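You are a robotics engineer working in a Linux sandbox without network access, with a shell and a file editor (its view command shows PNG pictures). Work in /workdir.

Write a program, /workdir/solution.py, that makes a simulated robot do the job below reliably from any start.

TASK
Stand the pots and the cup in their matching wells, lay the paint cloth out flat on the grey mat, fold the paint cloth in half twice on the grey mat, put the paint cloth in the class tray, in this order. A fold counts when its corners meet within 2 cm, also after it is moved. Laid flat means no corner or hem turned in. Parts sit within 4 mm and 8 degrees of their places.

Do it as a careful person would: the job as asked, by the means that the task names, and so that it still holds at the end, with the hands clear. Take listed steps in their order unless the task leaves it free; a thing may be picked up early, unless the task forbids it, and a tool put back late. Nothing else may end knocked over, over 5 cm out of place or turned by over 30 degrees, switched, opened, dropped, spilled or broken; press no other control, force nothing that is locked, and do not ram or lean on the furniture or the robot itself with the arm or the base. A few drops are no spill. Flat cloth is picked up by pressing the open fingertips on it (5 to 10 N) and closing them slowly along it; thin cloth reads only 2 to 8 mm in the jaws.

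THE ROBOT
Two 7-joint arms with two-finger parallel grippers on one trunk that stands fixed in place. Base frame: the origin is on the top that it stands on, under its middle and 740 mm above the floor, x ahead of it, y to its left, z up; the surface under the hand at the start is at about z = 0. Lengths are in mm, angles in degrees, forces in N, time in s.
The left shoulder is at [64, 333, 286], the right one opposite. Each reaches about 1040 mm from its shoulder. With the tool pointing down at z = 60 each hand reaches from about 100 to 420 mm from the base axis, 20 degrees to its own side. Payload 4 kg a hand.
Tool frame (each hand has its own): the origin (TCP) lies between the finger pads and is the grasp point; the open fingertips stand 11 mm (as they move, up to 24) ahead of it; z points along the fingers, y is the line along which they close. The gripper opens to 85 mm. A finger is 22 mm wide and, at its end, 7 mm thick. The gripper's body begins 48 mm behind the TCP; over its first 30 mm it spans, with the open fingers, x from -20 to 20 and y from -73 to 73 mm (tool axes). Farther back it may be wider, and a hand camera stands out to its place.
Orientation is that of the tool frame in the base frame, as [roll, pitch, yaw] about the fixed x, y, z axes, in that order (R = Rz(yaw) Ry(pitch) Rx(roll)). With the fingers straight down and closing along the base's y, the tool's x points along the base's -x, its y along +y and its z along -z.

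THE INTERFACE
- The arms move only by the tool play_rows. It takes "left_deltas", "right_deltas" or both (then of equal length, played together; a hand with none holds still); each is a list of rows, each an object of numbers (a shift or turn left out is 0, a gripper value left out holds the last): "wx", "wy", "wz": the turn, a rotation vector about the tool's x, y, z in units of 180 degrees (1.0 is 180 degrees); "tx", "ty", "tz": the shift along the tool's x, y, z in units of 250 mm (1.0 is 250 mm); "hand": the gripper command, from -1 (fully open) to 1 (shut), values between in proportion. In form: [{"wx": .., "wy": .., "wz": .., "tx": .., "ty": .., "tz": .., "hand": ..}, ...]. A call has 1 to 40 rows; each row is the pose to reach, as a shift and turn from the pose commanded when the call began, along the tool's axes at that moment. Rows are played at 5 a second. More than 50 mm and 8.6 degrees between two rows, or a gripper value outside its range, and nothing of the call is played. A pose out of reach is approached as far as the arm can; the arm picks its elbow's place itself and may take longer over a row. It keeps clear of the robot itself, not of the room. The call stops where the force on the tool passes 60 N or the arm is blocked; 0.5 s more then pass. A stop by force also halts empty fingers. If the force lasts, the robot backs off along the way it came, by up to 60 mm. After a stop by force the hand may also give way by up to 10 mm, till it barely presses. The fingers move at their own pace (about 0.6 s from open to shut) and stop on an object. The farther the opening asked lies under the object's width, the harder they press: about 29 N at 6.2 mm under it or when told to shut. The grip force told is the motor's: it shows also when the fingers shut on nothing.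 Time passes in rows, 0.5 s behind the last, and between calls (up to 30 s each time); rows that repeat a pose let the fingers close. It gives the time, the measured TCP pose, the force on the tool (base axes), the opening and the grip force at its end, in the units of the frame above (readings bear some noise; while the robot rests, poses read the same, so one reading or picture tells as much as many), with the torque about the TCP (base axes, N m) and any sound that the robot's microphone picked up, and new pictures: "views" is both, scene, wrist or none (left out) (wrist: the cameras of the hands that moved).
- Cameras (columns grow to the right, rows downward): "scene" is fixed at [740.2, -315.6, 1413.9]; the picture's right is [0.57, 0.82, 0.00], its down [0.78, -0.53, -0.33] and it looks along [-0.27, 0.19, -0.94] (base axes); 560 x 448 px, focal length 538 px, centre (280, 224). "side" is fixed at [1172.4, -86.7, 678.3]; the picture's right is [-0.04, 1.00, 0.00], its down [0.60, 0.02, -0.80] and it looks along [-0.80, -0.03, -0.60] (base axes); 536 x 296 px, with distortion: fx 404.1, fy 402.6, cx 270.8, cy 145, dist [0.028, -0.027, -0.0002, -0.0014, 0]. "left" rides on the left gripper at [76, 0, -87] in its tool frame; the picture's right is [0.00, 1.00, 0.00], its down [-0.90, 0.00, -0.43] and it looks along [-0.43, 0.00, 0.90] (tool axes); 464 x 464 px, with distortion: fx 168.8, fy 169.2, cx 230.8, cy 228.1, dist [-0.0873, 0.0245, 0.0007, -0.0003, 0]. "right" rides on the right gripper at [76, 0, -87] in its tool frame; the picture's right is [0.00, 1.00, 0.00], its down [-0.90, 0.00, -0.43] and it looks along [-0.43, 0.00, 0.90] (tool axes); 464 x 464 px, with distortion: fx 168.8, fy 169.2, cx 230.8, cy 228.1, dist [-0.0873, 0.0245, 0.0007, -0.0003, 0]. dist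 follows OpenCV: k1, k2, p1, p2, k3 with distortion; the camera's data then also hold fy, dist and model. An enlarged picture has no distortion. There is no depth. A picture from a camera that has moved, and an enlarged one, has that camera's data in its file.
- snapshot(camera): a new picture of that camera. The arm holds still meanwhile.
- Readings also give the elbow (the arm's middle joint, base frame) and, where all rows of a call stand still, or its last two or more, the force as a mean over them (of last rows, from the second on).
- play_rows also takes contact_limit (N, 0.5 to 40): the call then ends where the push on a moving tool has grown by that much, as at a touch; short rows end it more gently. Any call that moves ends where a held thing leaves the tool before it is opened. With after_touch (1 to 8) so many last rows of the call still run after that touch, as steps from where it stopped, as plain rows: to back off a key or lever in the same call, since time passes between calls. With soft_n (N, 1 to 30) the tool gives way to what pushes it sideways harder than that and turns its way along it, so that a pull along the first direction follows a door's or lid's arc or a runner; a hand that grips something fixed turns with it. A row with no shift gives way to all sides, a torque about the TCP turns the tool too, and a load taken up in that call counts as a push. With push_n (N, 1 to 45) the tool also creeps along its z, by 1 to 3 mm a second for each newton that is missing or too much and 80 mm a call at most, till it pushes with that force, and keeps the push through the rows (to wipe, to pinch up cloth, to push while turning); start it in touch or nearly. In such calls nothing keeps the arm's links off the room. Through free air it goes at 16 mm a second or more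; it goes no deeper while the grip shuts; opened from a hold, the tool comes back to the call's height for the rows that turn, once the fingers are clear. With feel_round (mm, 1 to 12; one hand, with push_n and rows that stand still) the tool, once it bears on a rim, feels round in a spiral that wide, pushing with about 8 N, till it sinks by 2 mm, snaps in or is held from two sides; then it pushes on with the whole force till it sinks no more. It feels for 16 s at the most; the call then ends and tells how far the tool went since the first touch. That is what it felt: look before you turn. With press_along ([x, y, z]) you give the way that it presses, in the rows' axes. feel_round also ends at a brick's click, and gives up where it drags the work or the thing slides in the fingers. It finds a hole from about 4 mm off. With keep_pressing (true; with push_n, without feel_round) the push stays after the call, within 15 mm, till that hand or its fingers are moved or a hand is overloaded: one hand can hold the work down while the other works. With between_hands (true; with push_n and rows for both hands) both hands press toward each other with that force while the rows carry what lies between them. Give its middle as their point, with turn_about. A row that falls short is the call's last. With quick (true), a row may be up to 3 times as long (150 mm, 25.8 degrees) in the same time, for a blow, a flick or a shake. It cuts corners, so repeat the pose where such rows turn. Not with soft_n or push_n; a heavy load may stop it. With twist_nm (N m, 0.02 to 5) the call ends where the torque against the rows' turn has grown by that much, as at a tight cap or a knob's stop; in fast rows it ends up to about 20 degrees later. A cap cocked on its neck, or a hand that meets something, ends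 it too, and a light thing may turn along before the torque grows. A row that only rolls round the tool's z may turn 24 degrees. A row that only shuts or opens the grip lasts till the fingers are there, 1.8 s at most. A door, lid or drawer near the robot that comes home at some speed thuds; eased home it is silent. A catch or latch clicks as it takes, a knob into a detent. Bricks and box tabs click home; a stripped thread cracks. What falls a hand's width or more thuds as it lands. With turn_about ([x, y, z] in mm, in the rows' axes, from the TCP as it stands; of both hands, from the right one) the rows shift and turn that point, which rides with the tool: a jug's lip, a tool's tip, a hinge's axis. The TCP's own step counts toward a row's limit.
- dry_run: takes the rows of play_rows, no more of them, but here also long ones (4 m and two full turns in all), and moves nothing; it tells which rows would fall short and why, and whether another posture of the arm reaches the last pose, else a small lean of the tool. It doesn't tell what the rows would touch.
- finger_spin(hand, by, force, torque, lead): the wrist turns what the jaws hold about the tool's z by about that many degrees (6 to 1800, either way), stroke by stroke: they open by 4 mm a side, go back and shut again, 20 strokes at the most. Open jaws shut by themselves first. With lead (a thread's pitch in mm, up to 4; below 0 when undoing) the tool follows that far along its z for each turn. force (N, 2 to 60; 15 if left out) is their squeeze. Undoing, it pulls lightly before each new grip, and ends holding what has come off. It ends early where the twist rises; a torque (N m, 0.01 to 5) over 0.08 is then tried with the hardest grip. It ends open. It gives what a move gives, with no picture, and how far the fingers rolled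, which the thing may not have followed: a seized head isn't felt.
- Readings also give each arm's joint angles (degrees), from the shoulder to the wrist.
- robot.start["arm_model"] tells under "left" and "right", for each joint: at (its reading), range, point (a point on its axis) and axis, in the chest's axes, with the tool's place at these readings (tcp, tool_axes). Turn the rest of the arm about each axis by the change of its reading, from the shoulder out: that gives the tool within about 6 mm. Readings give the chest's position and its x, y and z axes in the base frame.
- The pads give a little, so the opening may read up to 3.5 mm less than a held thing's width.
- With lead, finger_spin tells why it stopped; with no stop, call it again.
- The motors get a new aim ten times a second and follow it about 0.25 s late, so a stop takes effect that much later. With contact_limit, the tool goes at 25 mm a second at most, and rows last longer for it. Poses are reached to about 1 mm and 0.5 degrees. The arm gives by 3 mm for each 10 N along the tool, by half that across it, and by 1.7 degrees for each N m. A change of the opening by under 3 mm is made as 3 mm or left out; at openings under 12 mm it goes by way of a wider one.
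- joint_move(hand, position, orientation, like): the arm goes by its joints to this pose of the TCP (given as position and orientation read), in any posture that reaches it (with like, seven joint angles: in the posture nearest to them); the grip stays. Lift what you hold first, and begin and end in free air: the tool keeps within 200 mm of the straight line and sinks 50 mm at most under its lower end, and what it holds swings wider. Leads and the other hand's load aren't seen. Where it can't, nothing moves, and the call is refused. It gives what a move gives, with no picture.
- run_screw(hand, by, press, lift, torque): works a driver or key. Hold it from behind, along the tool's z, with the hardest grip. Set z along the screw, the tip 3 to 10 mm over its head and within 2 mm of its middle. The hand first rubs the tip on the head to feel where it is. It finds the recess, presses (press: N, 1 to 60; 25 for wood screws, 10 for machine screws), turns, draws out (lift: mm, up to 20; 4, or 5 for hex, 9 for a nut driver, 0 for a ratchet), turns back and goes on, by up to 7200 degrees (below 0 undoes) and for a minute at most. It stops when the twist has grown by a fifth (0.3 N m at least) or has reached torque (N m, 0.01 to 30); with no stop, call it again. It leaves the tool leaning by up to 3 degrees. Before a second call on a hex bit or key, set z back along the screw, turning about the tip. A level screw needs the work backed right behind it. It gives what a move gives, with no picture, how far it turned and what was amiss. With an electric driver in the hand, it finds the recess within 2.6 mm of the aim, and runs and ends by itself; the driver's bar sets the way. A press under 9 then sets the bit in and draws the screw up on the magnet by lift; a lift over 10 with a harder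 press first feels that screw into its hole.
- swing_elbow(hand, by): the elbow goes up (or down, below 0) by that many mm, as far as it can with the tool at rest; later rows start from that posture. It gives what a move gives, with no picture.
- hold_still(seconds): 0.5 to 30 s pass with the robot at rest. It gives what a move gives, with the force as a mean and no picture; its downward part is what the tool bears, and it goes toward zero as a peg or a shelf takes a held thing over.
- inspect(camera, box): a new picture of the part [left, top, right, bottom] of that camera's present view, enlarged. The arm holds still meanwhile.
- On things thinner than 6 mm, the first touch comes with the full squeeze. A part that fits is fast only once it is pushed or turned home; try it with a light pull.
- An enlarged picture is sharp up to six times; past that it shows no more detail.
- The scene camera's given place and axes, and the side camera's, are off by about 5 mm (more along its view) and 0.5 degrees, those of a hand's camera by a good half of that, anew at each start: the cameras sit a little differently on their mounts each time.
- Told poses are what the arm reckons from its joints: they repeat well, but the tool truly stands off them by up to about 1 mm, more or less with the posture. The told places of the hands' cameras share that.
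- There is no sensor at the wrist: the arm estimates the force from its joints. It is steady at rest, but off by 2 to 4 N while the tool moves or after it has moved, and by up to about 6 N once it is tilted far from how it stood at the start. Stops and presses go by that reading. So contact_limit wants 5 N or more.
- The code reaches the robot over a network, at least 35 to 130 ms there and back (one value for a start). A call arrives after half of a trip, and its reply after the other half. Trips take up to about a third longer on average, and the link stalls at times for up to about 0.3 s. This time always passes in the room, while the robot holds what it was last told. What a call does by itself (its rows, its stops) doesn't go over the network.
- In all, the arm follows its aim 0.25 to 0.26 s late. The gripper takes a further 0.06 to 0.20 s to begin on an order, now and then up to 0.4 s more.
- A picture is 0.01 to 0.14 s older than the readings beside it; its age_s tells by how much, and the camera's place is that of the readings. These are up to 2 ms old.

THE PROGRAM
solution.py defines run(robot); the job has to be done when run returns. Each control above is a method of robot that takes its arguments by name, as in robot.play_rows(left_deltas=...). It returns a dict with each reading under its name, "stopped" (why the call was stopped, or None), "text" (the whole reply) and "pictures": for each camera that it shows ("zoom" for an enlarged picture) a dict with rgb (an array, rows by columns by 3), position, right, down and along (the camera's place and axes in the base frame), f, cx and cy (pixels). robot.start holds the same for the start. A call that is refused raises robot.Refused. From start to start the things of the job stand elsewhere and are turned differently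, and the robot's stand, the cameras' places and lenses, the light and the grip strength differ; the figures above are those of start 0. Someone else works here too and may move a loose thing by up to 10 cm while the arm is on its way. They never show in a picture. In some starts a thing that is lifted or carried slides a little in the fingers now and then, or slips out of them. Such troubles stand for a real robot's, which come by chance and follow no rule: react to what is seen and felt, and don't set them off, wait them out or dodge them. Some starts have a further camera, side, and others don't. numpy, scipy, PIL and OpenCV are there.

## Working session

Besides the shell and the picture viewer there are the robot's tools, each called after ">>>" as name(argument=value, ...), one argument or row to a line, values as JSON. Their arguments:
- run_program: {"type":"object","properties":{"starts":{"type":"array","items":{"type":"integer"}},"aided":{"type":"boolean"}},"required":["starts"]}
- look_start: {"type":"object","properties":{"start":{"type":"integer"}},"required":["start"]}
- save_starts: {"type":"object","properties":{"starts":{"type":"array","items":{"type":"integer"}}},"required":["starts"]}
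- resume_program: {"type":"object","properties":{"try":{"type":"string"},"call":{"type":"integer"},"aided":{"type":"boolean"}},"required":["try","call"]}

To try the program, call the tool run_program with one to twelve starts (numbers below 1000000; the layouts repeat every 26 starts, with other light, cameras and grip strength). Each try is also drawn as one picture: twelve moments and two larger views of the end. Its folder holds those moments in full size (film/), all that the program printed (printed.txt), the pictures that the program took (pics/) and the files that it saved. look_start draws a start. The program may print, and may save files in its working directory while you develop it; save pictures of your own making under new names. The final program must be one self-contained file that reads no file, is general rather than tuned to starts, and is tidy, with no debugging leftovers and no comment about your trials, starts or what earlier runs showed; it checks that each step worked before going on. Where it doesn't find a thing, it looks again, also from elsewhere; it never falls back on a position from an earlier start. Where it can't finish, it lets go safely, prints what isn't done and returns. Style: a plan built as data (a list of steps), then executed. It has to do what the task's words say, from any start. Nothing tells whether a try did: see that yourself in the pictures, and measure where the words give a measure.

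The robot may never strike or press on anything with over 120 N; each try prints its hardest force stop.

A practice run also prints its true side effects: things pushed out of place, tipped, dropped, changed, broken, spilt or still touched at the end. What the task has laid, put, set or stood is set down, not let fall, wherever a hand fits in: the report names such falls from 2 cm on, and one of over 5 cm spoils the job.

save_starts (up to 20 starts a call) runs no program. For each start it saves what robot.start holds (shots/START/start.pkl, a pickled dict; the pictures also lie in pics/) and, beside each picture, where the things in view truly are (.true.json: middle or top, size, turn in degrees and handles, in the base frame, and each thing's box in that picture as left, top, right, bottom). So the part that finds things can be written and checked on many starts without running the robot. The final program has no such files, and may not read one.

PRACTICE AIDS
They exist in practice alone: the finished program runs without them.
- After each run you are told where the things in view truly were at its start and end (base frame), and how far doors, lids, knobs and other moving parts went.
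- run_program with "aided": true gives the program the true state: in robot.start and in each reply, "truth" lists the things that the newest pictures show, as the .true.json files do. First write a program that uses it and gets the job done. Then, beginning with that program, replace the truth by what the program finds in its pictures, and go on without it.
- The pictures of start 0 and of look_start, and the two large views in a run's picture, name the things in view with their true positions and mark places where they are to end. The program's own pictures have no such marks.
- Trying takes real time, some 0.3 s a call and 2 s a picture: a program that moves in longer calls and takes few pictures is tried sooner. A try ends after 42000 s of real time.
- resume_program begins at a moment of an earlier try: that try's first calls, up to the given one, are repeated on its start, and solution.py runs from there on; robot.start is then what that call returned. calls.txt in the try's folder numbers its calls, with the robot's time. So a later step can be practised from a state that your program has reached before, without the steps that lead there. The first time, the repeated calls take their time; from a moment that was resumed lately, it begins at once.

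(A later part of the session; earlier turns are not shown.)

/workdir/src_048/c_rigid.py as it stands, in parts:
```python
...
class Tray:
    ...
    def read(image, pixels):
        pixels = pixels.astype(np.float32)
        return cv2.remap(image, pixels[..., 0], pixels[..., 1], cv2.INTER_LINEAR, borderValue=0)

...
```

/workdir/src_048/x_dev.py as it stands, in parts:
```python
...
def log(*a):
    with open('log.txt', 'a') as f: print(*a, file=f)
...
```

```bash
cd /workdir && cat src/a_motion.py
```

```text
import collections
import copy
import functools
import itertools
import math

import cv2
import numpy as np
from scipy import ndimage, optimize
from scipy.spatial.transform import Rotation

HANDS = ("left", "right")
SHOULDER = {"left": np.array([60.0, 330.0, 286.0]), "right": np.array([60.0, -330.0, 286.0])}
UPPER_ARM, FOREARM, WRIST_TO_TCP = 421.0, 314.0, 309.5
FINGERS_DOWN = np.diag([-1.0, 1.0, -1.0])
FULL_GAP = 85.0
ROWS_PER_S = 5


def norm(v):
    return float(np.linalg.norm(v))


def unit(v):
    v = np.asarray(v, float)
    return v / max(norm(v), 1e-9)


def heading(v):
    return math.degrees(math.atan2(v[1], v[0]))


def along(degrees):
    return np.array([math.cos(math.radians(degrees)), math.sin(math.radians(degrees))])


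def cross(a, b):
    return np.array([a[1] * b[2] - a[2] * b[1], a[2] * b[0] - a[0] * b[2], a[0] * b[1] - a[1] * b[0]])


def wrap(degrees):
    return (degrees + 180.0) % 360.0 - 180.0


def at(xy, z):
    return np.array([xy[0], xy[1], z], float)


def tip_ahead(gap):
    """How far the fingertips stand ahead of the TCP at this opening."""
    return 24.3 - 57.2 * (1 - math.sqrt(1 - (gap / 114.3 - 0.09) ** 2))


class Pose:
    """A tool pose: the fingers point down, turned by yaw, then leant over.

    At yaw 0 the jaws close along y and the camera is on the -x side. Yaw is not wrapped, so
    that it also tells how the wrist is wound. lean is a level vector in degrees that points
    to where the wrist leans."""

    def __init__(self, p, yaw, lean=(0.0, 0.0)):
        self.p, self.yaw, self.lean = np.array(p, float), float(yaw), np.array(lean, float)

    def axes(self):
        tilt = cv2.Rodrigues(np.radians([-self.lean[1], self.lean[0], 0.0]))[0]
        return tilt @ cv2.Rodrigues(np.radians([0.0, 0.0, self.yaw]))[0] @ FINGERS_DOWN

    def but(self, p=None, z=None, yaw=None, lean=None):
        p = self.p if p is None else p
        return Pose(p if z is None else at(p, z), self.yaw if yaw is None else yaw,
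                    self.lean if lean is None else lean)

    def shifted(self, by):
        return self.but(p=self.p + by)

    def toward(self, other, share):
        return Pose(self.p + (other.p - self.p) * share, self.yaw + (other.yaw - self.yaw) * share,
                    self.lean + (other.lean - self.lean) * share)


def azimuth(hand, pose):
    return heading(pose.p - WRIST_TO_TCP * pose.axes[:, 2] - SHOULDER[hand])


def wound(hand, pose):
    """The same pose, with the winding of the yaw that the wrist's range allows."""
    base = azimuth(hand, pose)
    return pose.but(yaw=base + (pose.yaw - base) % 360.0)


def posture(hand, pose):
    """Joint angles with the elbow up, and the degrees to spare at the tightest joint."""
    axes = pose.axes
    tool = axes[:, 2]
    reach = pose.p - WRIST_TO_TCP * tool - SHOULDER[hand]
    span = norm(reach)
    cosine = (span ** 2 - UPPER_ARM ** 2 - FOREARM ** 2) / (2 * UPPER_ARM * FOREARM)
    if abs(cosine) >= 1:
        return None, -abs(span - 490.0) / 5
    elbow = math.acos(cosine)
    shoulder = math.acos(reach[2] / span) - math.atan2(FOREARM * math.sin(elbow), UPPER_ARM + FOREARM * cosine)
    out = unit(at(reach, 0))
    side = cross([0, 0, 1], out)
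    fore = out * math.sin(shoulder + elbow) + at((0, 0), math.cos(shoulder + elbow))
    hinge = unit(cross(fore, tool))
    twist = math.degrees(math.atan2(cross(side, hinge) @ fore, side @ hinge))
    bend = math.degrees(math.acos(np.clip(fore @ tool, -1, 1)))
    roll = math.degrees(math.atan2(cross(hinge, -axes[:, 1]) @ tool, -hinge @ axes[:, 1]))
    expected = heading(out) + 180.0 - pose.yaw
    roll = expected + wrap(roll - expected)
    sign = 1 if hand == "left" else -1
    joints = [-sign * heading(out), math.degrees(shoulder), 0.0, math.degrees(elbow), sign * twist, bend, sign * roll]
    spare = min(145 - joints[3], joints[3] - 12, 117 - bend, bend, 175 - abs(roll), 175 - abs(twist))
    return joints, spare


def swing(hand, start, end):
    """Poses from start to end that take the wrist round the arm's base, with the lean turning along."""
    def polar(pose):
        wrist = (pose.p - WRIST_TO_TCP * pose.axes[:, 2] - SHOULDER[hand])[:2]
        lean = [pose.lean @ along(pose.yaw), pose.lean @ along(pose.yaw + 90)]
        return np.array([norm(wrist), heading(wrist), pose.p[2], pose.yaw, *lean])

    a, b = polar(start), polar(end)
    count = 1 + int(max(abs(b[1] - a[1]) / 15, abs(b[3] - a[3]) / 40))
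    poses = []
    for k in range(1, count + 1):
        radius, bearing, z, yaw, ahead, aside = a + (b - a) * k / count
        pose = Pose((0, 0, 0), yaw, ahead * along(yaw) + aside * along(yaw + 90))
        wrist = SHOULDER[hand][:2] + radius * along(bearing)
        poses.append(pose.but(p=wrist + WRIST_TO_TCP * pose.axes[:2, 2], z=z))
    return poses


class Trouble(Exception):
    """A step that can't be done."""


class Mishap(Exception):
    """Something that went wrong and is put right by starting afresh."""


class NoWay(Mishap):
    """A move that the arms can't make."""


class Rig:
    """Moves the two arms through poses in the base frame."""

    def __init__(self, robot):
        self.robot = robot
        self.now = robot.start
        self.aim = {}
        self.mount = {hand: np.zeros(6) for hand in HANDS}

    def call(self, name, **arguments):
        try:
            reply = getattr(self.robot, name)(**arguments)
        except self.robot.Refused as why:
            log("   refused", name, why)  #D
            raise NoWay(f"the robot refused a call ({why})") from why
        if "left_position" in reply:
            self.now = reply
        return reply

    def pose(self, hand):
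        axes = Rotation.from_euler("xyz", self.now[hand + "_orientation"], degrees=True).as_matrix()
        up = -axes[:, 2]
        pose = Pose(self.now[hand + "_position"], 0.0, unit(up[:2]) * math.degrees(math.acos(min(up[2], 1.0))))
        yaw = heading((pose.axes @ FINGERS_DOWN).T @ -axes[:, 0])
        roll = self.now[hand + "_joint angles"][6] * (1 if hand == "left" else -1)
        expected = azimuth(hand, pose.but(yaw=yaw)) + 180.0 - roll
        return pose.but(yaw=expected + wrap(yaw - expected))

    def gap(self, hand):
        return self.now[hand + "_finger_gap"]

    def origin(self, hand):
        """The commanded pose: the reading, unless the hand was left pressing on something."""
        return self.aim.get(hand) or self.pose(hand)

    def rows(self, hand, track):
        start = self.origin(hand)
        back = start.axes.T
        rows = []
        for pose, gap in track:
            shift = back @ (pose.p - start.p) / 250.0
            turn = Rotation.from_matrix(back @ pose.axes).as_rotvec() / math.pi
            row = dict(zip(("tx", "ty", "tz", "wx", "wy", "wz"), map(float, [*shift, *turn])))
            if gap is not None:
                row["hand"] = float(np.clip(1 - 2 * gap / FULL_GAP, -1, 1))
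            rows.append(row)
        return rows

    def play(self, tracks, pressing=False, **options):
        """Plays a (pose, gap) for each row; returns why it was stopped, or None."""
        for first in range(0, len(next(iter(tracks.values()))), 40):
            parts = {hand: track[first:first + 40] for hand, track in tracks.items()}
            reply = self.call("play_rows", **{h + "_deltas": self.rows(h, t) for h, t in parts.items()}, **options)
            for hand, part in parts.items():
                self.aim[hand] = part[-1][0] if pressing and not reply["stopped"] else None
            trace(self, tracks)  #D
            if reply["stopped"]:
                return reply["stopped"]
        return None

    def tracks(self, ways, speed, gap=None, turn_rate=40.0):
        """Rows through each hand's list of poses, with the hands in step."""
        here = {hand: self.origin(hand) for hand in ways}
        tracks = {hand: [] for hand in ways}
        for stage in zip(*ways.values()):
            goal = dict(zip(ways, stage))
            seconds = max(max(norm(goal[h].p - here[h].p) / speed,
                              math.hypot(goal[h].yaw - here[h].yaw, norm(goal[h].lean - here[h].lean)) / turn_rate)
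                          for h in ways)
            count = max(1, math.ceil(seconds * ROWS_PER_S))
            for hand in ways:
                tracks[hand] += [(here[hand].toward(goal[hand], (k + 1) / count), gap) for k in range(count)]
            here = goal
        return tracks

    def move(self, ways, speed=220.0, gap=None, rest=0, **options):
        ways = {hand: way if isinstance(way, list) else [way] for hand, way in ways.items()}
        tracks = self.tracks(ways, speed, gap)
        return self.play({hand: track + track[-1:] * rest for hand, track in tracks.items()}, **options)

    def jump(self, hand, pose, like=None):
        """Goes by the joints to a pose, with the elbow up."""
        self.call("joint_move", hand=hand, position=[float(v) for v in pose.p],
                  orientation=[float(v) for v in Rotation.from_matrix(pose.axes).as_euler("xyz", degrees=True)],
                  like=[float(v) for v in (like or posture(hand, pose)[0])])
        self.aim[hand] = None

    def reset_elbow(self, hand, pose, limit=22):
        """If the elbow has wandered to the side, goes to a pose in free air with it up again."""
        if abs(self.now[hand + "_joint angles"][2]) < limit:
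            return False
        here = self.pose(hand)
        self.move({hand: here.but(z=max(here.p[2], 220))})
        try:
            self.jump(hand, pose)
        except NoWay:
            return False
        trace(self, [hand], "elbow")  #D
        return True

    def reachable(self, ways):
        """Whether the robot itself finds every pose of these ways in reach and clear of its body."""
        rows = {hand + "_deltas": self.rows(hand, [(pose, None) for pose in way]) for hand, way in ways.items()}
        try:
            text = self.call("dry_run", **rows)["text"]
            log("   dry:", text[:150])  #D
            return "fall short" not in text
        except NoWay:
            return False

    def view(self, camera):
        """The camera's picture from the last call, or else a new one."""
        picture = (self.now.get("pictures") or {}).get(camera)
        return self.as_view(camera, picture or self.call("snapshot", camera=camera)["pictures"][camera])

    def as_view(self, camera, picture):
        return View(picture, self.gap(camera)).remounted(self.mount[camera]) if camera in HANDS else View(picture)

    def zoom(self, camera, centre, radius):
        """An enlarged picture of a circle on the table."""
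        view = self.view(camera)
        pixels = view.pixels([at(centre + radius * along(turn), 0) for turn in range(0, 360, 30)])
        size = view.rgb.shape[1::-1]
        box = np.clip([pixels.min(axis=0), pixels.max(axis=0)], 0, size).round().astype(int).ravel().tolist()
        return self.as_view(camera, self.call("inspect", camera=camera, box=box)["pictures"]["zoom"])
```

```bash
cd /workdir && for s in 249 254 242; do echo == $s; grep -n -A44 -E 'SPAN diagonal (266|289|165)' runs/049_start$s/log.txt | grep -E 'plan|dry|\. t=|SPAN|MISHAP' | sed -E 's/Corner\(xy=array\(\[[^]]*\]\), //; s/np.float(64|32)//g' | cut -c1-200 | head -34; done; grep -h 'dry:' runs/049_*/log.txt runs/048_*/log.txt | sed -E 's/[0-9.]+ mm and [0-9.]+ degrees.*//; s/row [0-9, ]+/row/g' | sort | uniq -c | sort -rn | head -20
```

```text
== 249
347:SPAN diagonal 266 {'left': 0.65, 'right': (0.02)}
349-     . t=584.7 R5531 r:[399.4,-7.8,424.0] F[-1,-1,-1] g44.8 q[28,24,-28,56,11,101,-52] 
350-     . t=588.7 R5565 r:[462.2,-469.6,331.3] F[-1,1,0] g44.8 q[-21,16,-2,83,1,80,-52] 
351-  plan 9 41 25 (course=(-80.0), side=-1, score=0.6477240085601806, tip=1.0), array([-0.98480775,  0.17364818])) {}
352-   dry: left hand would fall short: row 6, 7, 8, 9, 10 (row 6: joint 6, 7 at its end (1 is at the shoulder); short by 44.0 mm and 32.0 degrees; another postur
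353-  plan 9 41 28 (course=(-80.0), side=-1, score=0.6477240085601806, tip=1.0), array([-1.0000000e+00,  1.2246468e-16])) {}
354-   dry: left hand would fall short: row 6, 7, 8, 9, 10 (row 6: joint 6, 7 at its end (1 is at the shoulder); short by 55.0 mm and 41.0 degrees; another postur
355-  plan 9 44 28 (course=(-80.0), side=-1, score=0.6477240085601806, tip=1.0), array([-0.98480775,  0.17364818])) {}
356-   dry: left hand would fall short: row 6, 7, 8, 9, 10 (row 6: joint 6, 7 at its end (1 is at the shoulder); short by 28.0 mm and 34.0 degrees; another postur
357-  plan 9 44 31 (course=(-80.0), side=-1, score=0.6477240085601806, tip=1.0), array([-1.0000000e+00,  1.2246468e-16])) {}
358-   dry: left hand would fall short: row 6, 7, 8, 9, 10 (row 6: joint 6, 7 at its end (1 is at the shoulder); short by 35.0 mm and 44.0 degrees; another postur
359-  plan 9 48 31 (course=(-80.0), side=-1, score=0.6477240085601806, tip=1.0), array([-0.98480775,  0.17364818])) {}
360-   dry: left hand would fall short: row 6, 7, 8, 9, 10 (row 6: joint 6, 7 at its end (1 is at the shoulder); short by 9.0 mm and 37.0 degrees; another posture
361-  plan 9 48 35 (course=(-80.0), side=-1, score=0.6477240085601806, tip=1.0), array([-1.0000000e+00,  1.2246468e-16])) {}
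362-   dry: left hand would fall short: row 6, 7, 8, 9, 10 (row 6: joint 6, 7 at its end (1 is at the shoulder); short by 11.0 mm and 48.0 degrees; another postur
363-  plan 9 51 35 (course=(-80.0), side=-1, score=0.6477240085601806, tip=1.0), array([-0.98480775,  0.17364818])) {}
364-   dry: left hand would fall short: row 6, 7, 8, 9, 10 (row 6: joint 6, 7 at its end (1 is at the shoulder); short by 15.0 mm and 42.0 degrees; another postur
365-  plan 9 52 38 (course=(-80.0), side=-1, score=0.6477240085601806, tip=1.0), array([-1.0000000e+00,  1.2246468e-16])) {}
366-   dry: left hand would fall short: row 6, 7, 8, 9, 10 (row 6: joint 6, 7 at its end (1 is at the shoulder); short by 19.0 mm and 53.0 degrees; another postur
367-  plan 9 54 43 (course=(-80.0), side=-1, score=0.6477240085601806, tip=1.0), array([-0.93969262,  0.34202014])) {}
368-   dry: left hand would fall short: row 6, 7, 8, 9, 10 (row 6: joint 6, 7 at its end (1 is at the shoulder); short by 84.0 mm and 69.0 degrees; another postur
369-  plan 64 41 25 (course=(-80.0), side=-1, score=0.6477240085601806, tip=1.0), array([-0.98480775,  0.17364818])) {}
370-   dry: left hand would fall short: row 6, 7, 8, 9, 10 (row 6: joint 6, 7 at its end (1 is at the shoulder); short by 44.0 mm and 32.0 degrees; another postur
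371-  plan 64 41 28 (course=(-80.0), side=-1, score=0.6477240085601806, tip=1.0), array([-1.0000000e+00,  1.2246468e-16])) {}
372-   dry: left hand would fall short: row 6, 7, 8, 9, 10 (row 6: joint 6, 7 at its end (1 is at the shoulder); short by 55.0 mm and 41.0 degrees; another postur
373-  plan 64 44 28 (course=(-80.0), side=-1, score=0.6477240085601806, tip=1.0), array([-0.98480775,  0.17364818])) {}
374-   dry: left hand would fall short: row 6, 7, 8, 9, 10 (row 6: joint 6, 7 at its end (1 is at the shoulder); short by 28.0 mm and 34.0 degrees; another postur
375-  plan 64 44 31 (course=(-80.0), side=-1, score=0.6477240085601806, tip=1.0), array([-1.0000000e+00,  1.2246468e-16])) {}
376-   dry: left hand would fall short: row 6, 7, 8, 9, 10 (row 6: joint 6, 7 at its end (1 is at the shoulder); short by 35.0 mm and 44.0 degrees; another postur
377-  plan 64 48 31 (course=(-80.0), side=-1, score=0.6477240085601806, tip=1.0), array([-0.98480775,  0.17364818])) {}
378-   dry: left hand would fall short: row 6, 7, 8, 9, 10 (row 6: joint 6, 7 at its end (1 is at the shoulder); short by 9.0 mm and 37.0 degrees; another posture
379-  plan 64 48 35 (course=(-80.0), side=-1, score=0.6477240085601806, tip=1.0), array([-1.0000000e+00,  1.2246468e-16])) {}
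380-   dry: left hand would fall short: row 6, 7, 8, 9, 10 (row 6: joint 6, 7 at its end (1 is at the shoulder); short by 11.0 mm and 48.0 degrees; another postur
381-  plan 64 51 35 (course=(-80.0), side=-1, score=0.6477240085601806, tip=1.0), array([-0.98480775,  0.17364818])) {}
== 254
321:SPAN diagonal 289 {'left': 0.54, 'right': -0.15}
323-     . t=517.0 R4762 r:[400.0,-15.4,423.8] F[-2,1,0] g45.6 q[10,38,-81,57,40,110,108] 
324-     . t=525.1 R4818 r:[460.4,-470.0,331.7] F[-2,0,0] g45.6 q[-36,17,-22,83,7,81,-57] 
325-  plan 14 48 25 (course=(-79.89360670915158), side=-1, score=0.5373106122016906, tip=1.0), array([-0.98480775,  0.17364818])) {}
326-   dry: left hand would fall short: row 6, 7, 8, 9, 10 (row 6: joint 6, 7 at its end (1 is at the shoulder); short by 46.0 mm and 32.0 degrees; another postur
327-  plan 14 48 28 (course=(-79.89360670915158), side=-1, score=0.5373106122016906, tip=1.0), array([-1.0000000e+00,  1.2246468e-16])) {}
328-   dry: left hand would fall short: row 6, 7, 8, 9, 10 (row 6: joint 6, 7 at its end (1 is at the shoulder); short by 58.0 mm and 41.0 degrees; another postur
329-  plan 14 50 28 (course=(-79.89360670915158), side=-1, score=0.5373106122016906, tip=1.0), array([-0.98480775,  0.17364818])) {}
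330-   dry: left hand would fall short: row 6, 7, 8, 9, 10 (row 6: joint 6, 7 at its end (1 is at the shoulder); short by 30.0 mm and 35.0 degrees; another postur
331-  plan 14 51 31 (course=(-79.89360670915158), side=-1, score=0.5373106122016906, tip=1.0), array([-1.0000000e+00,  1.2246468e-16])) {}
332-   dry: left hand would fall short: row 6, 7, 8, 9, 10 (row 6: joint 6, 7 at its end (1 is at the shoulder); short by 37.0 mm and 45.0 degrees; another postur
333-  plan 14 54 31 (course=(-79.89360670915158), side=-1, score=0.5373106122016906, tip=1.0), array([-0.98480775,  0.17364818])) {}
334-   dry: left hand would fall short: row 6, 7, 8, 9, 10 (row 6: joint 6, 7 at its end (1 is at the shoulder); short by 11.0 mm and 37.0 degrees; another postur
335-  plan 14 54 35 (course=(-79.89360670915158), side=-1, score=0.5373106122016906, tip=1.0), array([-1.0000000e+00,  1.2246468e-16])) {}
336-   dry: left hand would fall short: row 6, 7, 8, 9, 10 (row 6: joint 6, 7 at its end (1 is at the shoulder); short by 13.0 mm and 48.0 degrees; another postur
337-  plan 14 58 35 (course=(-79.89360670915158), side=-1, score=0.5373106122016906, tip=1.0), array([-0.98480775,  0.17364818])) {}
338-   dry: left hand would fall short: row 6, 7, 8, 9, 10 (row 6: joint 6, 7 at its end (1 is at the shoulder); short by 12.0 mm and 42.0 degrees; another postur
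339-  plan 14 58 38 (course=(-79.89360670915158), side=-1, score=0.5373106122016906, tip=1.0), array([-1.0000000e+00,  1.2246468e-16])) {}
340-   dry: left hand would fall short: row 6, 7, 8, 9, 10 (row 6: joint 6, 7 at its end (1 is at the shoulder); short by 15.0 mm and 54.0 degrees; another postur
341-  plan 14 61 43 (course=(-79.89360670915158), side=-1, score=0.5373106122016906, tip=1.0), array([-0.93969262,  0.34202014])) {}
342-   dry: left hand would fall short: row 6, 7, 8, 9, 10 (row 6: joint 6, 7 at its end (1 is at the shoulder); short by 89.0 mm and 70.0 degrees; another postur
343-  plan 14 63 46 (course=(-79.89360670915158), side=-1, score=0.5373106122016906, tip=1.0), array([-0.93969262,  0.34202014])) {}
344-   dry: left hand would fall short: row 6, 7, 8, 9, 10 (row 6: joint 6, 7 at its end (1 is at the shoulder); short by 57.0 mm and 76.0 degrees; another postur
345-  plan 14 64 46 (course=(-79.89360670915158), side=-1, score=0.5373106122016906, tip=1.0), array([-0.98480775,  0.17364818])) {}
346-   dry: left hand would fall short: row 6, 7, 8, 9, 10 (row 6: joint 6, 7 at its end (1 is at the shoulder); short by 99.0 mm and 80.0 degrees; another postur
347-  plan 14 67 49 (course=(-79.89360670915158), side=-1, score=0.5373106122016906, tip=1.0), array([-0.98480775,  0.17364818])) {}
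348-   dry: left hand would fall short: row 6, 7, 8, 9, 10 (row 6: joint 6, 7 at its end (1 is at the shoulder); short by 63.0 mm and 86.0 degrees; another postur
349-     . t=528.2 R4856 r:[460.5,-469.9,328.8] F[-1,0,0] g45.2 q[-36,17,-22,83,6,81,-57] 
350-     . t=529.1 R4861 r:[460.5,-469.9,329.1] F[-1,0,0] g45.2 q[-36,17,-22,83,6,81,-57] 
352-  plan 64 48 25 (course=(-79.89360670915158), side=-1, score=0.5373106122016906, tip=1.0), array([-0.98480775,  0.17364818])) {}
353-   dry: left hand would fall short: row 6, 7, 8, 9, 10 (row 6: joint 6, 7 at its end (1 is at the shoulder); short by 46.0 mm and 32.0 degrees; another postur
354-  plan 64 48 28 (course=(-79.89360670915158), side=-1, score=0.5373106122016906, tip=1.0), array([-1.0000000e+00,  1.2246468e-16])) {}
355-   dry: left hand would fall short: row 6, 7, 8, 9, 10 (row 6: joint 6, 7 at its end (1 is at the shoulder); short by 58.0 mm and 41.0 degrees; another postur
356-  plan 64 50 28 (course=(-79.89360670915158), side=-1, score=0.5373106122016906, tip=1.0), array([-0.98480775,  0.17364818])) {}
== 242
398:SPAN diagonal 165 {'left': 0.96, 'right': -0.45}
400-     . t=584.8 R4649 r:[400.4,37.2,423.7] F[1,0,0] g44.7 q[4,36,-82,63,33,93,108] 
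401-     . t=592.8 R4713 r:[460.4,-470.4,331.9] F[-1,2,0] g44.7 q[-35,17,-22,83,7,81,-57] 
402-  plan 24 54 22 (course=(-80.15220586195522), side=-1, score=0.9579777121543884, tip=1.0), array([-0.93969262,  0.34202014])) {}
403-   dry: left hand would fall short: row 6, 7, 8, 9 (row 6: joint 6, 7 at its end (1 is at the shoulder); short by 27.0 mm and 23.0 degrees; another posture of
404-  plan 24 54 25 (course=(-80.15220586195522), side=-1, score=0.9579777121543884, tip=1.0), array([-0.98480775,  0.17364818])) {}
405-   dry: left hand would fall short: row 6, 7, 8, 9, 10 (row 6: joint 6, 7 at its end (1 is at the shoulder); short by 35.0 mm and 32.0 degrees; another postur
406-  plan 24 55 28 (course=(-80.15220586195522), side=-1, score=0.9579777121543884, tip=1.0), array([-1.0000000e+00,  1.2246468e-16])) {}
407-   dry: left hand would fall short: row 6, 7, 8, 9, 10 (row 6: joint 6, 7 at its end (1 is at the shoulder); short by 44.0 mm and 41.0 degrees; another postur
408-  plan 24 57 25 (course=(-80.15220586195522), side=-1, score=0.9579777121543884, tip=1.0), array([-0.93969262,  0.34202014])) {}
409-   dry: left hand would fall short: row 6, 7, 8, 9 (row 6: joint 6, 7 at its end (1 is at the shoulder); short by 14.0 mm and 25.0 degrees; another posture of
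410-  plan 24 58 28 (course=(-80.15220586195522), side=-1, score=0.9579777121543884, tip=1.0), array([-0.98480775,  0.17364818])) {}
411-   dry: left hand would fall short: row 6, 7, 8, 9, 10 (row 6: joint 6, 7 at its end (1 is at the shoulder); short by 19.0 mm and 35.0 degrees; another postur
412-  plan 24 58 31 (course=(-80.15220586195522), side=-1, score=0.9579777121543884, tip=1.0), array([-1.0000000e+00,  1.2246468e-16])) {}
413-   dry: left hand would fall short: row 6, 7, 8, 9, 10 (row 6: joint 6, 7 at its end (1 is at the shoulder); short by 23.0 mm and 44.0 degrees; another postur
414-  plan 24 61 28 (course=(-80.15220586195522), side=-1, score=0.9579777121543884, tip=1.0), array([-0.93969262,  0.34202014])) {}
415-   dry: left hand would fall short: row 6, 7, 8, 9 (row 6: joint 6, 7 at its end (1 is at the shoulder); short by 2.0 mm and 26.0 degrees; another posture of 
416-  plan 24 62 31 (course=(-80.15220586195522), side=-1, score=0.9579777121543884, tip=1.0), array([-0.98480775,  0.17364818])) {}
417-   dry: left hand would fall short: row 6, 7, 8, 9, 10 (row 6: joint 6, 7 at its end (1 is at the shoulder); short by 2.0 mm and 37.0 degrees; another posture
418-  plan 24 63 35 (course=(-80.15220586195522), side=-1, score=0.9579777121543884, tip=1.0), array([-1.0000000e+00,  1.2246468e-16])) {}
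419-   dry: left hand would fall short: row 6, 7, 8, 9, 10 (row 6: joint 6, 7 at its end (1 is at the shoulder); short by 2.0 mm and 47.0 degrees; another posture
420-  plan 24 65 31 (course=(-80.15220586195522), side=-1, score=0.9579777121543884, tip=1.0), array([-0.93969262,  0.34202014])) {}
421-   dry: left hand would fall short: row 6, 7, 8, 9 (row 6: joint 6, 7 at its end (1 is at the shoulder); short by 18.0 mm and 29.0 degrees; another posture of
422-  plan 24 66 35 (course=(-80.15220586195522), side=-1, score=0.9579777121543884, tip=1.0), array([-0.98480775,  0.17364818])) {}
423-   dry: left hand would fall short: row 6, 7, 8, 9, 10 (row 6: joint 6, 7 at its end (1 is at the shoulder); short by 24.0 mm and 40.0 degrees; another postur
424-  plan 24 68 43 (course=(-80.15220586195522), side=-1, score=0.9579777121543884, tip=1.0), array([-0.93969262,  0.34202014])) {}
425-   dry: left hand would fall short: row 6, 7, 8, 9, 10 (row 6: joint 6, 7 at its end (1 is at the shoulder); short by 66.0 mm and 69.0 degrees; another postur
426-     . t=595.6 R4759 r:[460.2,-469.1,329.8] F[-1,1,2] g44.7 q[-35,17,-22,83,7,81,-57] 
427-     . t=596.5 R4766 r:[460.2,-469.1,329.9] F[-1,1,2] g44.7 q[-35,17,-22,83,7,81,-57] 
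429-  plan 68 54 22 (course=(-80.15220586195522), side=-1, score=0.9579777121543884, tip=1.0), array([-0.93969262,  0.34202014])) {}
430-   dry: left hand would fall short: row 6, 7, 8, 9 (row 6: joint 6, 7 at its end (1 is at the shoulder); short by 27.0 mm and 23.0 degrees; another posture of
431-  plan 68 54 25 (course=(-80.15220586195522), side=-1, score=0.9579777121543884, tip=1.0), array([-0.98480775,  0.17364818])) {}
432-   dry: left hand would fall short: row 6, 7, 8, 9, 10 (row 6: joint 6, 7 at its end (1 is at the shoulder); short by 35.0 mm and 32.0 degrees; another postur
433-  plan 68 54 28 (course=(-80.15220586195522), side=-1, score=0.9579777121543884, tip=1.0), array([-1.0000000e+00,  1.2246468e-16])) {}
    708    dry: every row is in reach
    452    dry: left hand would fall short: row(row: joint 6, 7 at its end (1 is at the shoulder); short by 
     22    dry: right hand would fall short: row(row: joint 6, 7 at its end (1 is at the shoulder); short by 
      4    dry: right hand would fall short: row(row: the arm would meet the robot's body; short by 
      4    dry: right hand would fall short: row(row: joint 1 at its end (1 is at the shoulder); short by 
      3    dry: right hand would fall short: row(row: the arm would meet the other arm; short by 
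      2    dry: right hand would fall short: row(row: joint 4, 7 at its end (1 is at the shoulder); short by 
      1    dry: right hand would fall short: row(row: joint 7 at its end (1 is at the shoulder); short by 
      1    dry: right hand would fall short: row(row: joint 6, 7 at its end (1 is at the shoulder); short by 6.0 mm 
      1    dry: right hand would fall short: row(row: joint 6, 7 at its end (1 is at the shoulder); short by 2.0 mm and 35
      1    dry: right hand would fall short: row(row: joint 4 at its end (1 is at the shoulder); short by 33.0 mm and 205.0 de
      1    dry: right hand would fall short: row(row: joint 4 at its end (1 is at the shoulder); short by 
```

```bash
cd /workdir && cat > t50.py <<'E'
import glob,re,sys,numpy as np,ast
X=[]
for run in sys.argv[1:]:
  for d in sorted(glob.glob(f'runs/{run}_*')):
    L=open(d+'/log.txt').read().split('\n'); last=None;H=None
    for i,l in enumerate(L):
        if l.startswith('SIGHT'):
            m=re.search(r"\('(\[\[.*?\]\])'",l)
            if m: last=np.array(ast.literal_eval(m[1]),float)
        if l.startswith('HEM'):
            a,b=l[4:].split(' true '); H=(np.array(ast.literal_eval(a)),np.array(ast.literal_eval(b)))
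        elif l.startswith('FOLDED') and H:
            E,C1=H;H=None; up=C1[:,1]>C1[:,1].mean()
            dl=E[:,1]-C1[:,1].mean(); C=last
            a=(C[~up,:2].mean(0)-C[up,:2].mean(0))/2
            print(d[5:],dl.round(1),a.round(1))
            if abs(a[0])<9: X.append([*dl,*a])
X=np.array(X);print(X.mean(0).round(1),X.std(0).round(1));print(np.corrcoef(X.T).round(2))
E
python3 t50.py 048 049 | tail -42; cat fake.py | head -60
```

```text
048_start208 [1. 1.] [4.5 2. ]
048_start208 [2.6 0.1] [ 5.5 -3.5]
048_start211 [2.2 0.2] [2.2 3.2]
048_start211 [-2.8 -0.2] [2.5 2.8]
048_start212 [ 0.1 -1.2] [2.5 2.2]
048_start214 [ 1.2 -0. ] [6.2 2.5]
048_start217 [-0.7  0.8] [1.2 2.5]
048_start217 [0.1 1.6] [ 1.8 -0.2]
048_start219 [-0.4 -2.1] [2.5 3.5]
048_start220 [-0.1  1.5] [2.  1.2]
048_start222 [-0.2 -1.8] [4.5 0.2]
048_start222 [-0.1 -1.6] [4.2 2.2]
048_start224 [-0.3  1.4] [2.8 0. ]
048_start227 [ 0.  -0.7] [0.8 6. ]
048_start229 [0.4 0.3] [3.  0.8]
049_start235 [0.2 0.2] [ 5.  -3.2]
049_start236 [-1.2 -2.1] [  6.  -17.5]
049_start239 [-1.   0.4] [2.2 1.2]
049_start241 [-1.1 -1.5] [ 2.5 -0.2]
049_start241 [-1.3 -2.3] [1.5 4.8]
049_start242 [-3.2 -2.3] [ 2.8 -0.5]
049_start242 [-0.5 -1.7] [ -9.5 -15.8]
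049_start244 [2.2 2.1] [2.  1.5]
049_start244 [0.1 2.3] [ 15.8 -12.2]
049_start247 [1.1 0.5] [13.8 -8. ]
049_start249 [-2. -2.] [ 7.2 -5.2]
049_start251 [1.7 2.8] [2.2 1.2]
049_start251 [3.8 2.2] [ 11.2 -20.8]
049_start252 [-2.5 -1.2] [2.2 1.2]
049_start252 [-1.4 -0.8] [ 3.8 -1.8]
049_start254 [3.7 3.2] [3.  1.5]
049_start257 [-2.  -3.2] [4.  1.2]
049_start257 [-3.5 -1.2] [1.8 0.2]
[-0.3 -0.3  3.2  0.3] [1.7 1.6 1.6 4.1]
[[ 1.    0.67  0.08  0.13]
 [ 0.67  1.   -0.26  0.18]
 [ 0.08 -0.26  1.   -0.61]
 [ 0.13  0.18 -0.61  1.  ]]
"""kinematic stand-in for the robot (no physics)"""
import numpy as np, dev, copy
from scipy.spatial.transform import Rotation as Ro
class Fake:
    class Refused(Exception): pass
    def __init__(s, i, S):
        s.S=S; s.start=dev.shot(i); s.st={k:v for k,v in s.start.items() if k not in('pictures','arm_model')}; s.st['stopped']=None; s.st['text']=''
        s.yaw={h:S.Rig(s).pose(h).yaw for h in S.HANDS}; s.worst=99
    def _set(s,h,p,R):
        S=s.S; s.st[h+'_position']=[round(float(v),2) for v in p]; s.st[h+'_orientation']=list(Ro.from_matrix(R).as_euler('xyz',degrees=True))
        up=-R[:,2]; pose=S.Pose(p,0,S.unit(up[:2])*np.degrees(np.arccos(min(up[2],1)))); y=S.heading((pose.axes@S.FINGERS_DOWN).T@-R[:,0])
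        s.yaw[h]+=S.wrap(y-s.yaw[h]); j,sp=S.posture(h,pose.but(yaw=s.yaw[h]))
        if sp<0: print('   !! out of reach',h,np.round(p),round(s.yaw[h]),pose.lean.round(),round(sp),None if j is None else np.round(j))
        if j: s.st[h+'_joint angles']=j
    def play_rows(s,**k):
        for h in s.S.HANDS:
            rows=k.get(h+'_deltas')
            if not rows: continue
            p=np.array(s.st[h+'_position']); R=Ro.from_euler('xyz',s.st[h+'_orientation'],degrees=True).as_matrix(); lp,lR=p,R
            for r in rows:
                q=p+R@np.array([r['tx'],r['ty'],r['tz']])*250; Q=R@Ro.from_rotvec(np.array([r['wx'],r['wy'],r['wz']])*np.pi).as_matrix()
                if np.linalg.norm(q-lp)>50.01 or np.degrees(Ro.from_matrix(lR.T@Q).magnitude())>8.61: print('   !! row too long',np.linalg.norm(q-lp),np.degrees(Ro.from_matrix(lR.T@Q).magnitude()))
                s._set(h,q,Q); lp,lR=q,Q
                if 'hand' in r: s.st[h+'_finger_gap']=max((1-r['hand'])*42.5,2.0)
            n=len(rows)
        s.st['t']=round(s.st['t']+n*0.2+0.6,1)
        return dict(s.st)
    def joint_move(s,hand,position,orientation,like):
        s.yaw[hand]=s.S.wound(hand,s.S.Pose(position,orientation[2]+180)).yaw
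        s._set(hand,np.array(position),Ro.from_euler('xyz',orientation,degrees=True).as_matrix()); return dict(s.st)
    def dry_run(s,**k): return {'text':'ok'}
    def inspect(s,**k): return {}
    def snapshot(s,**k): return {}
```

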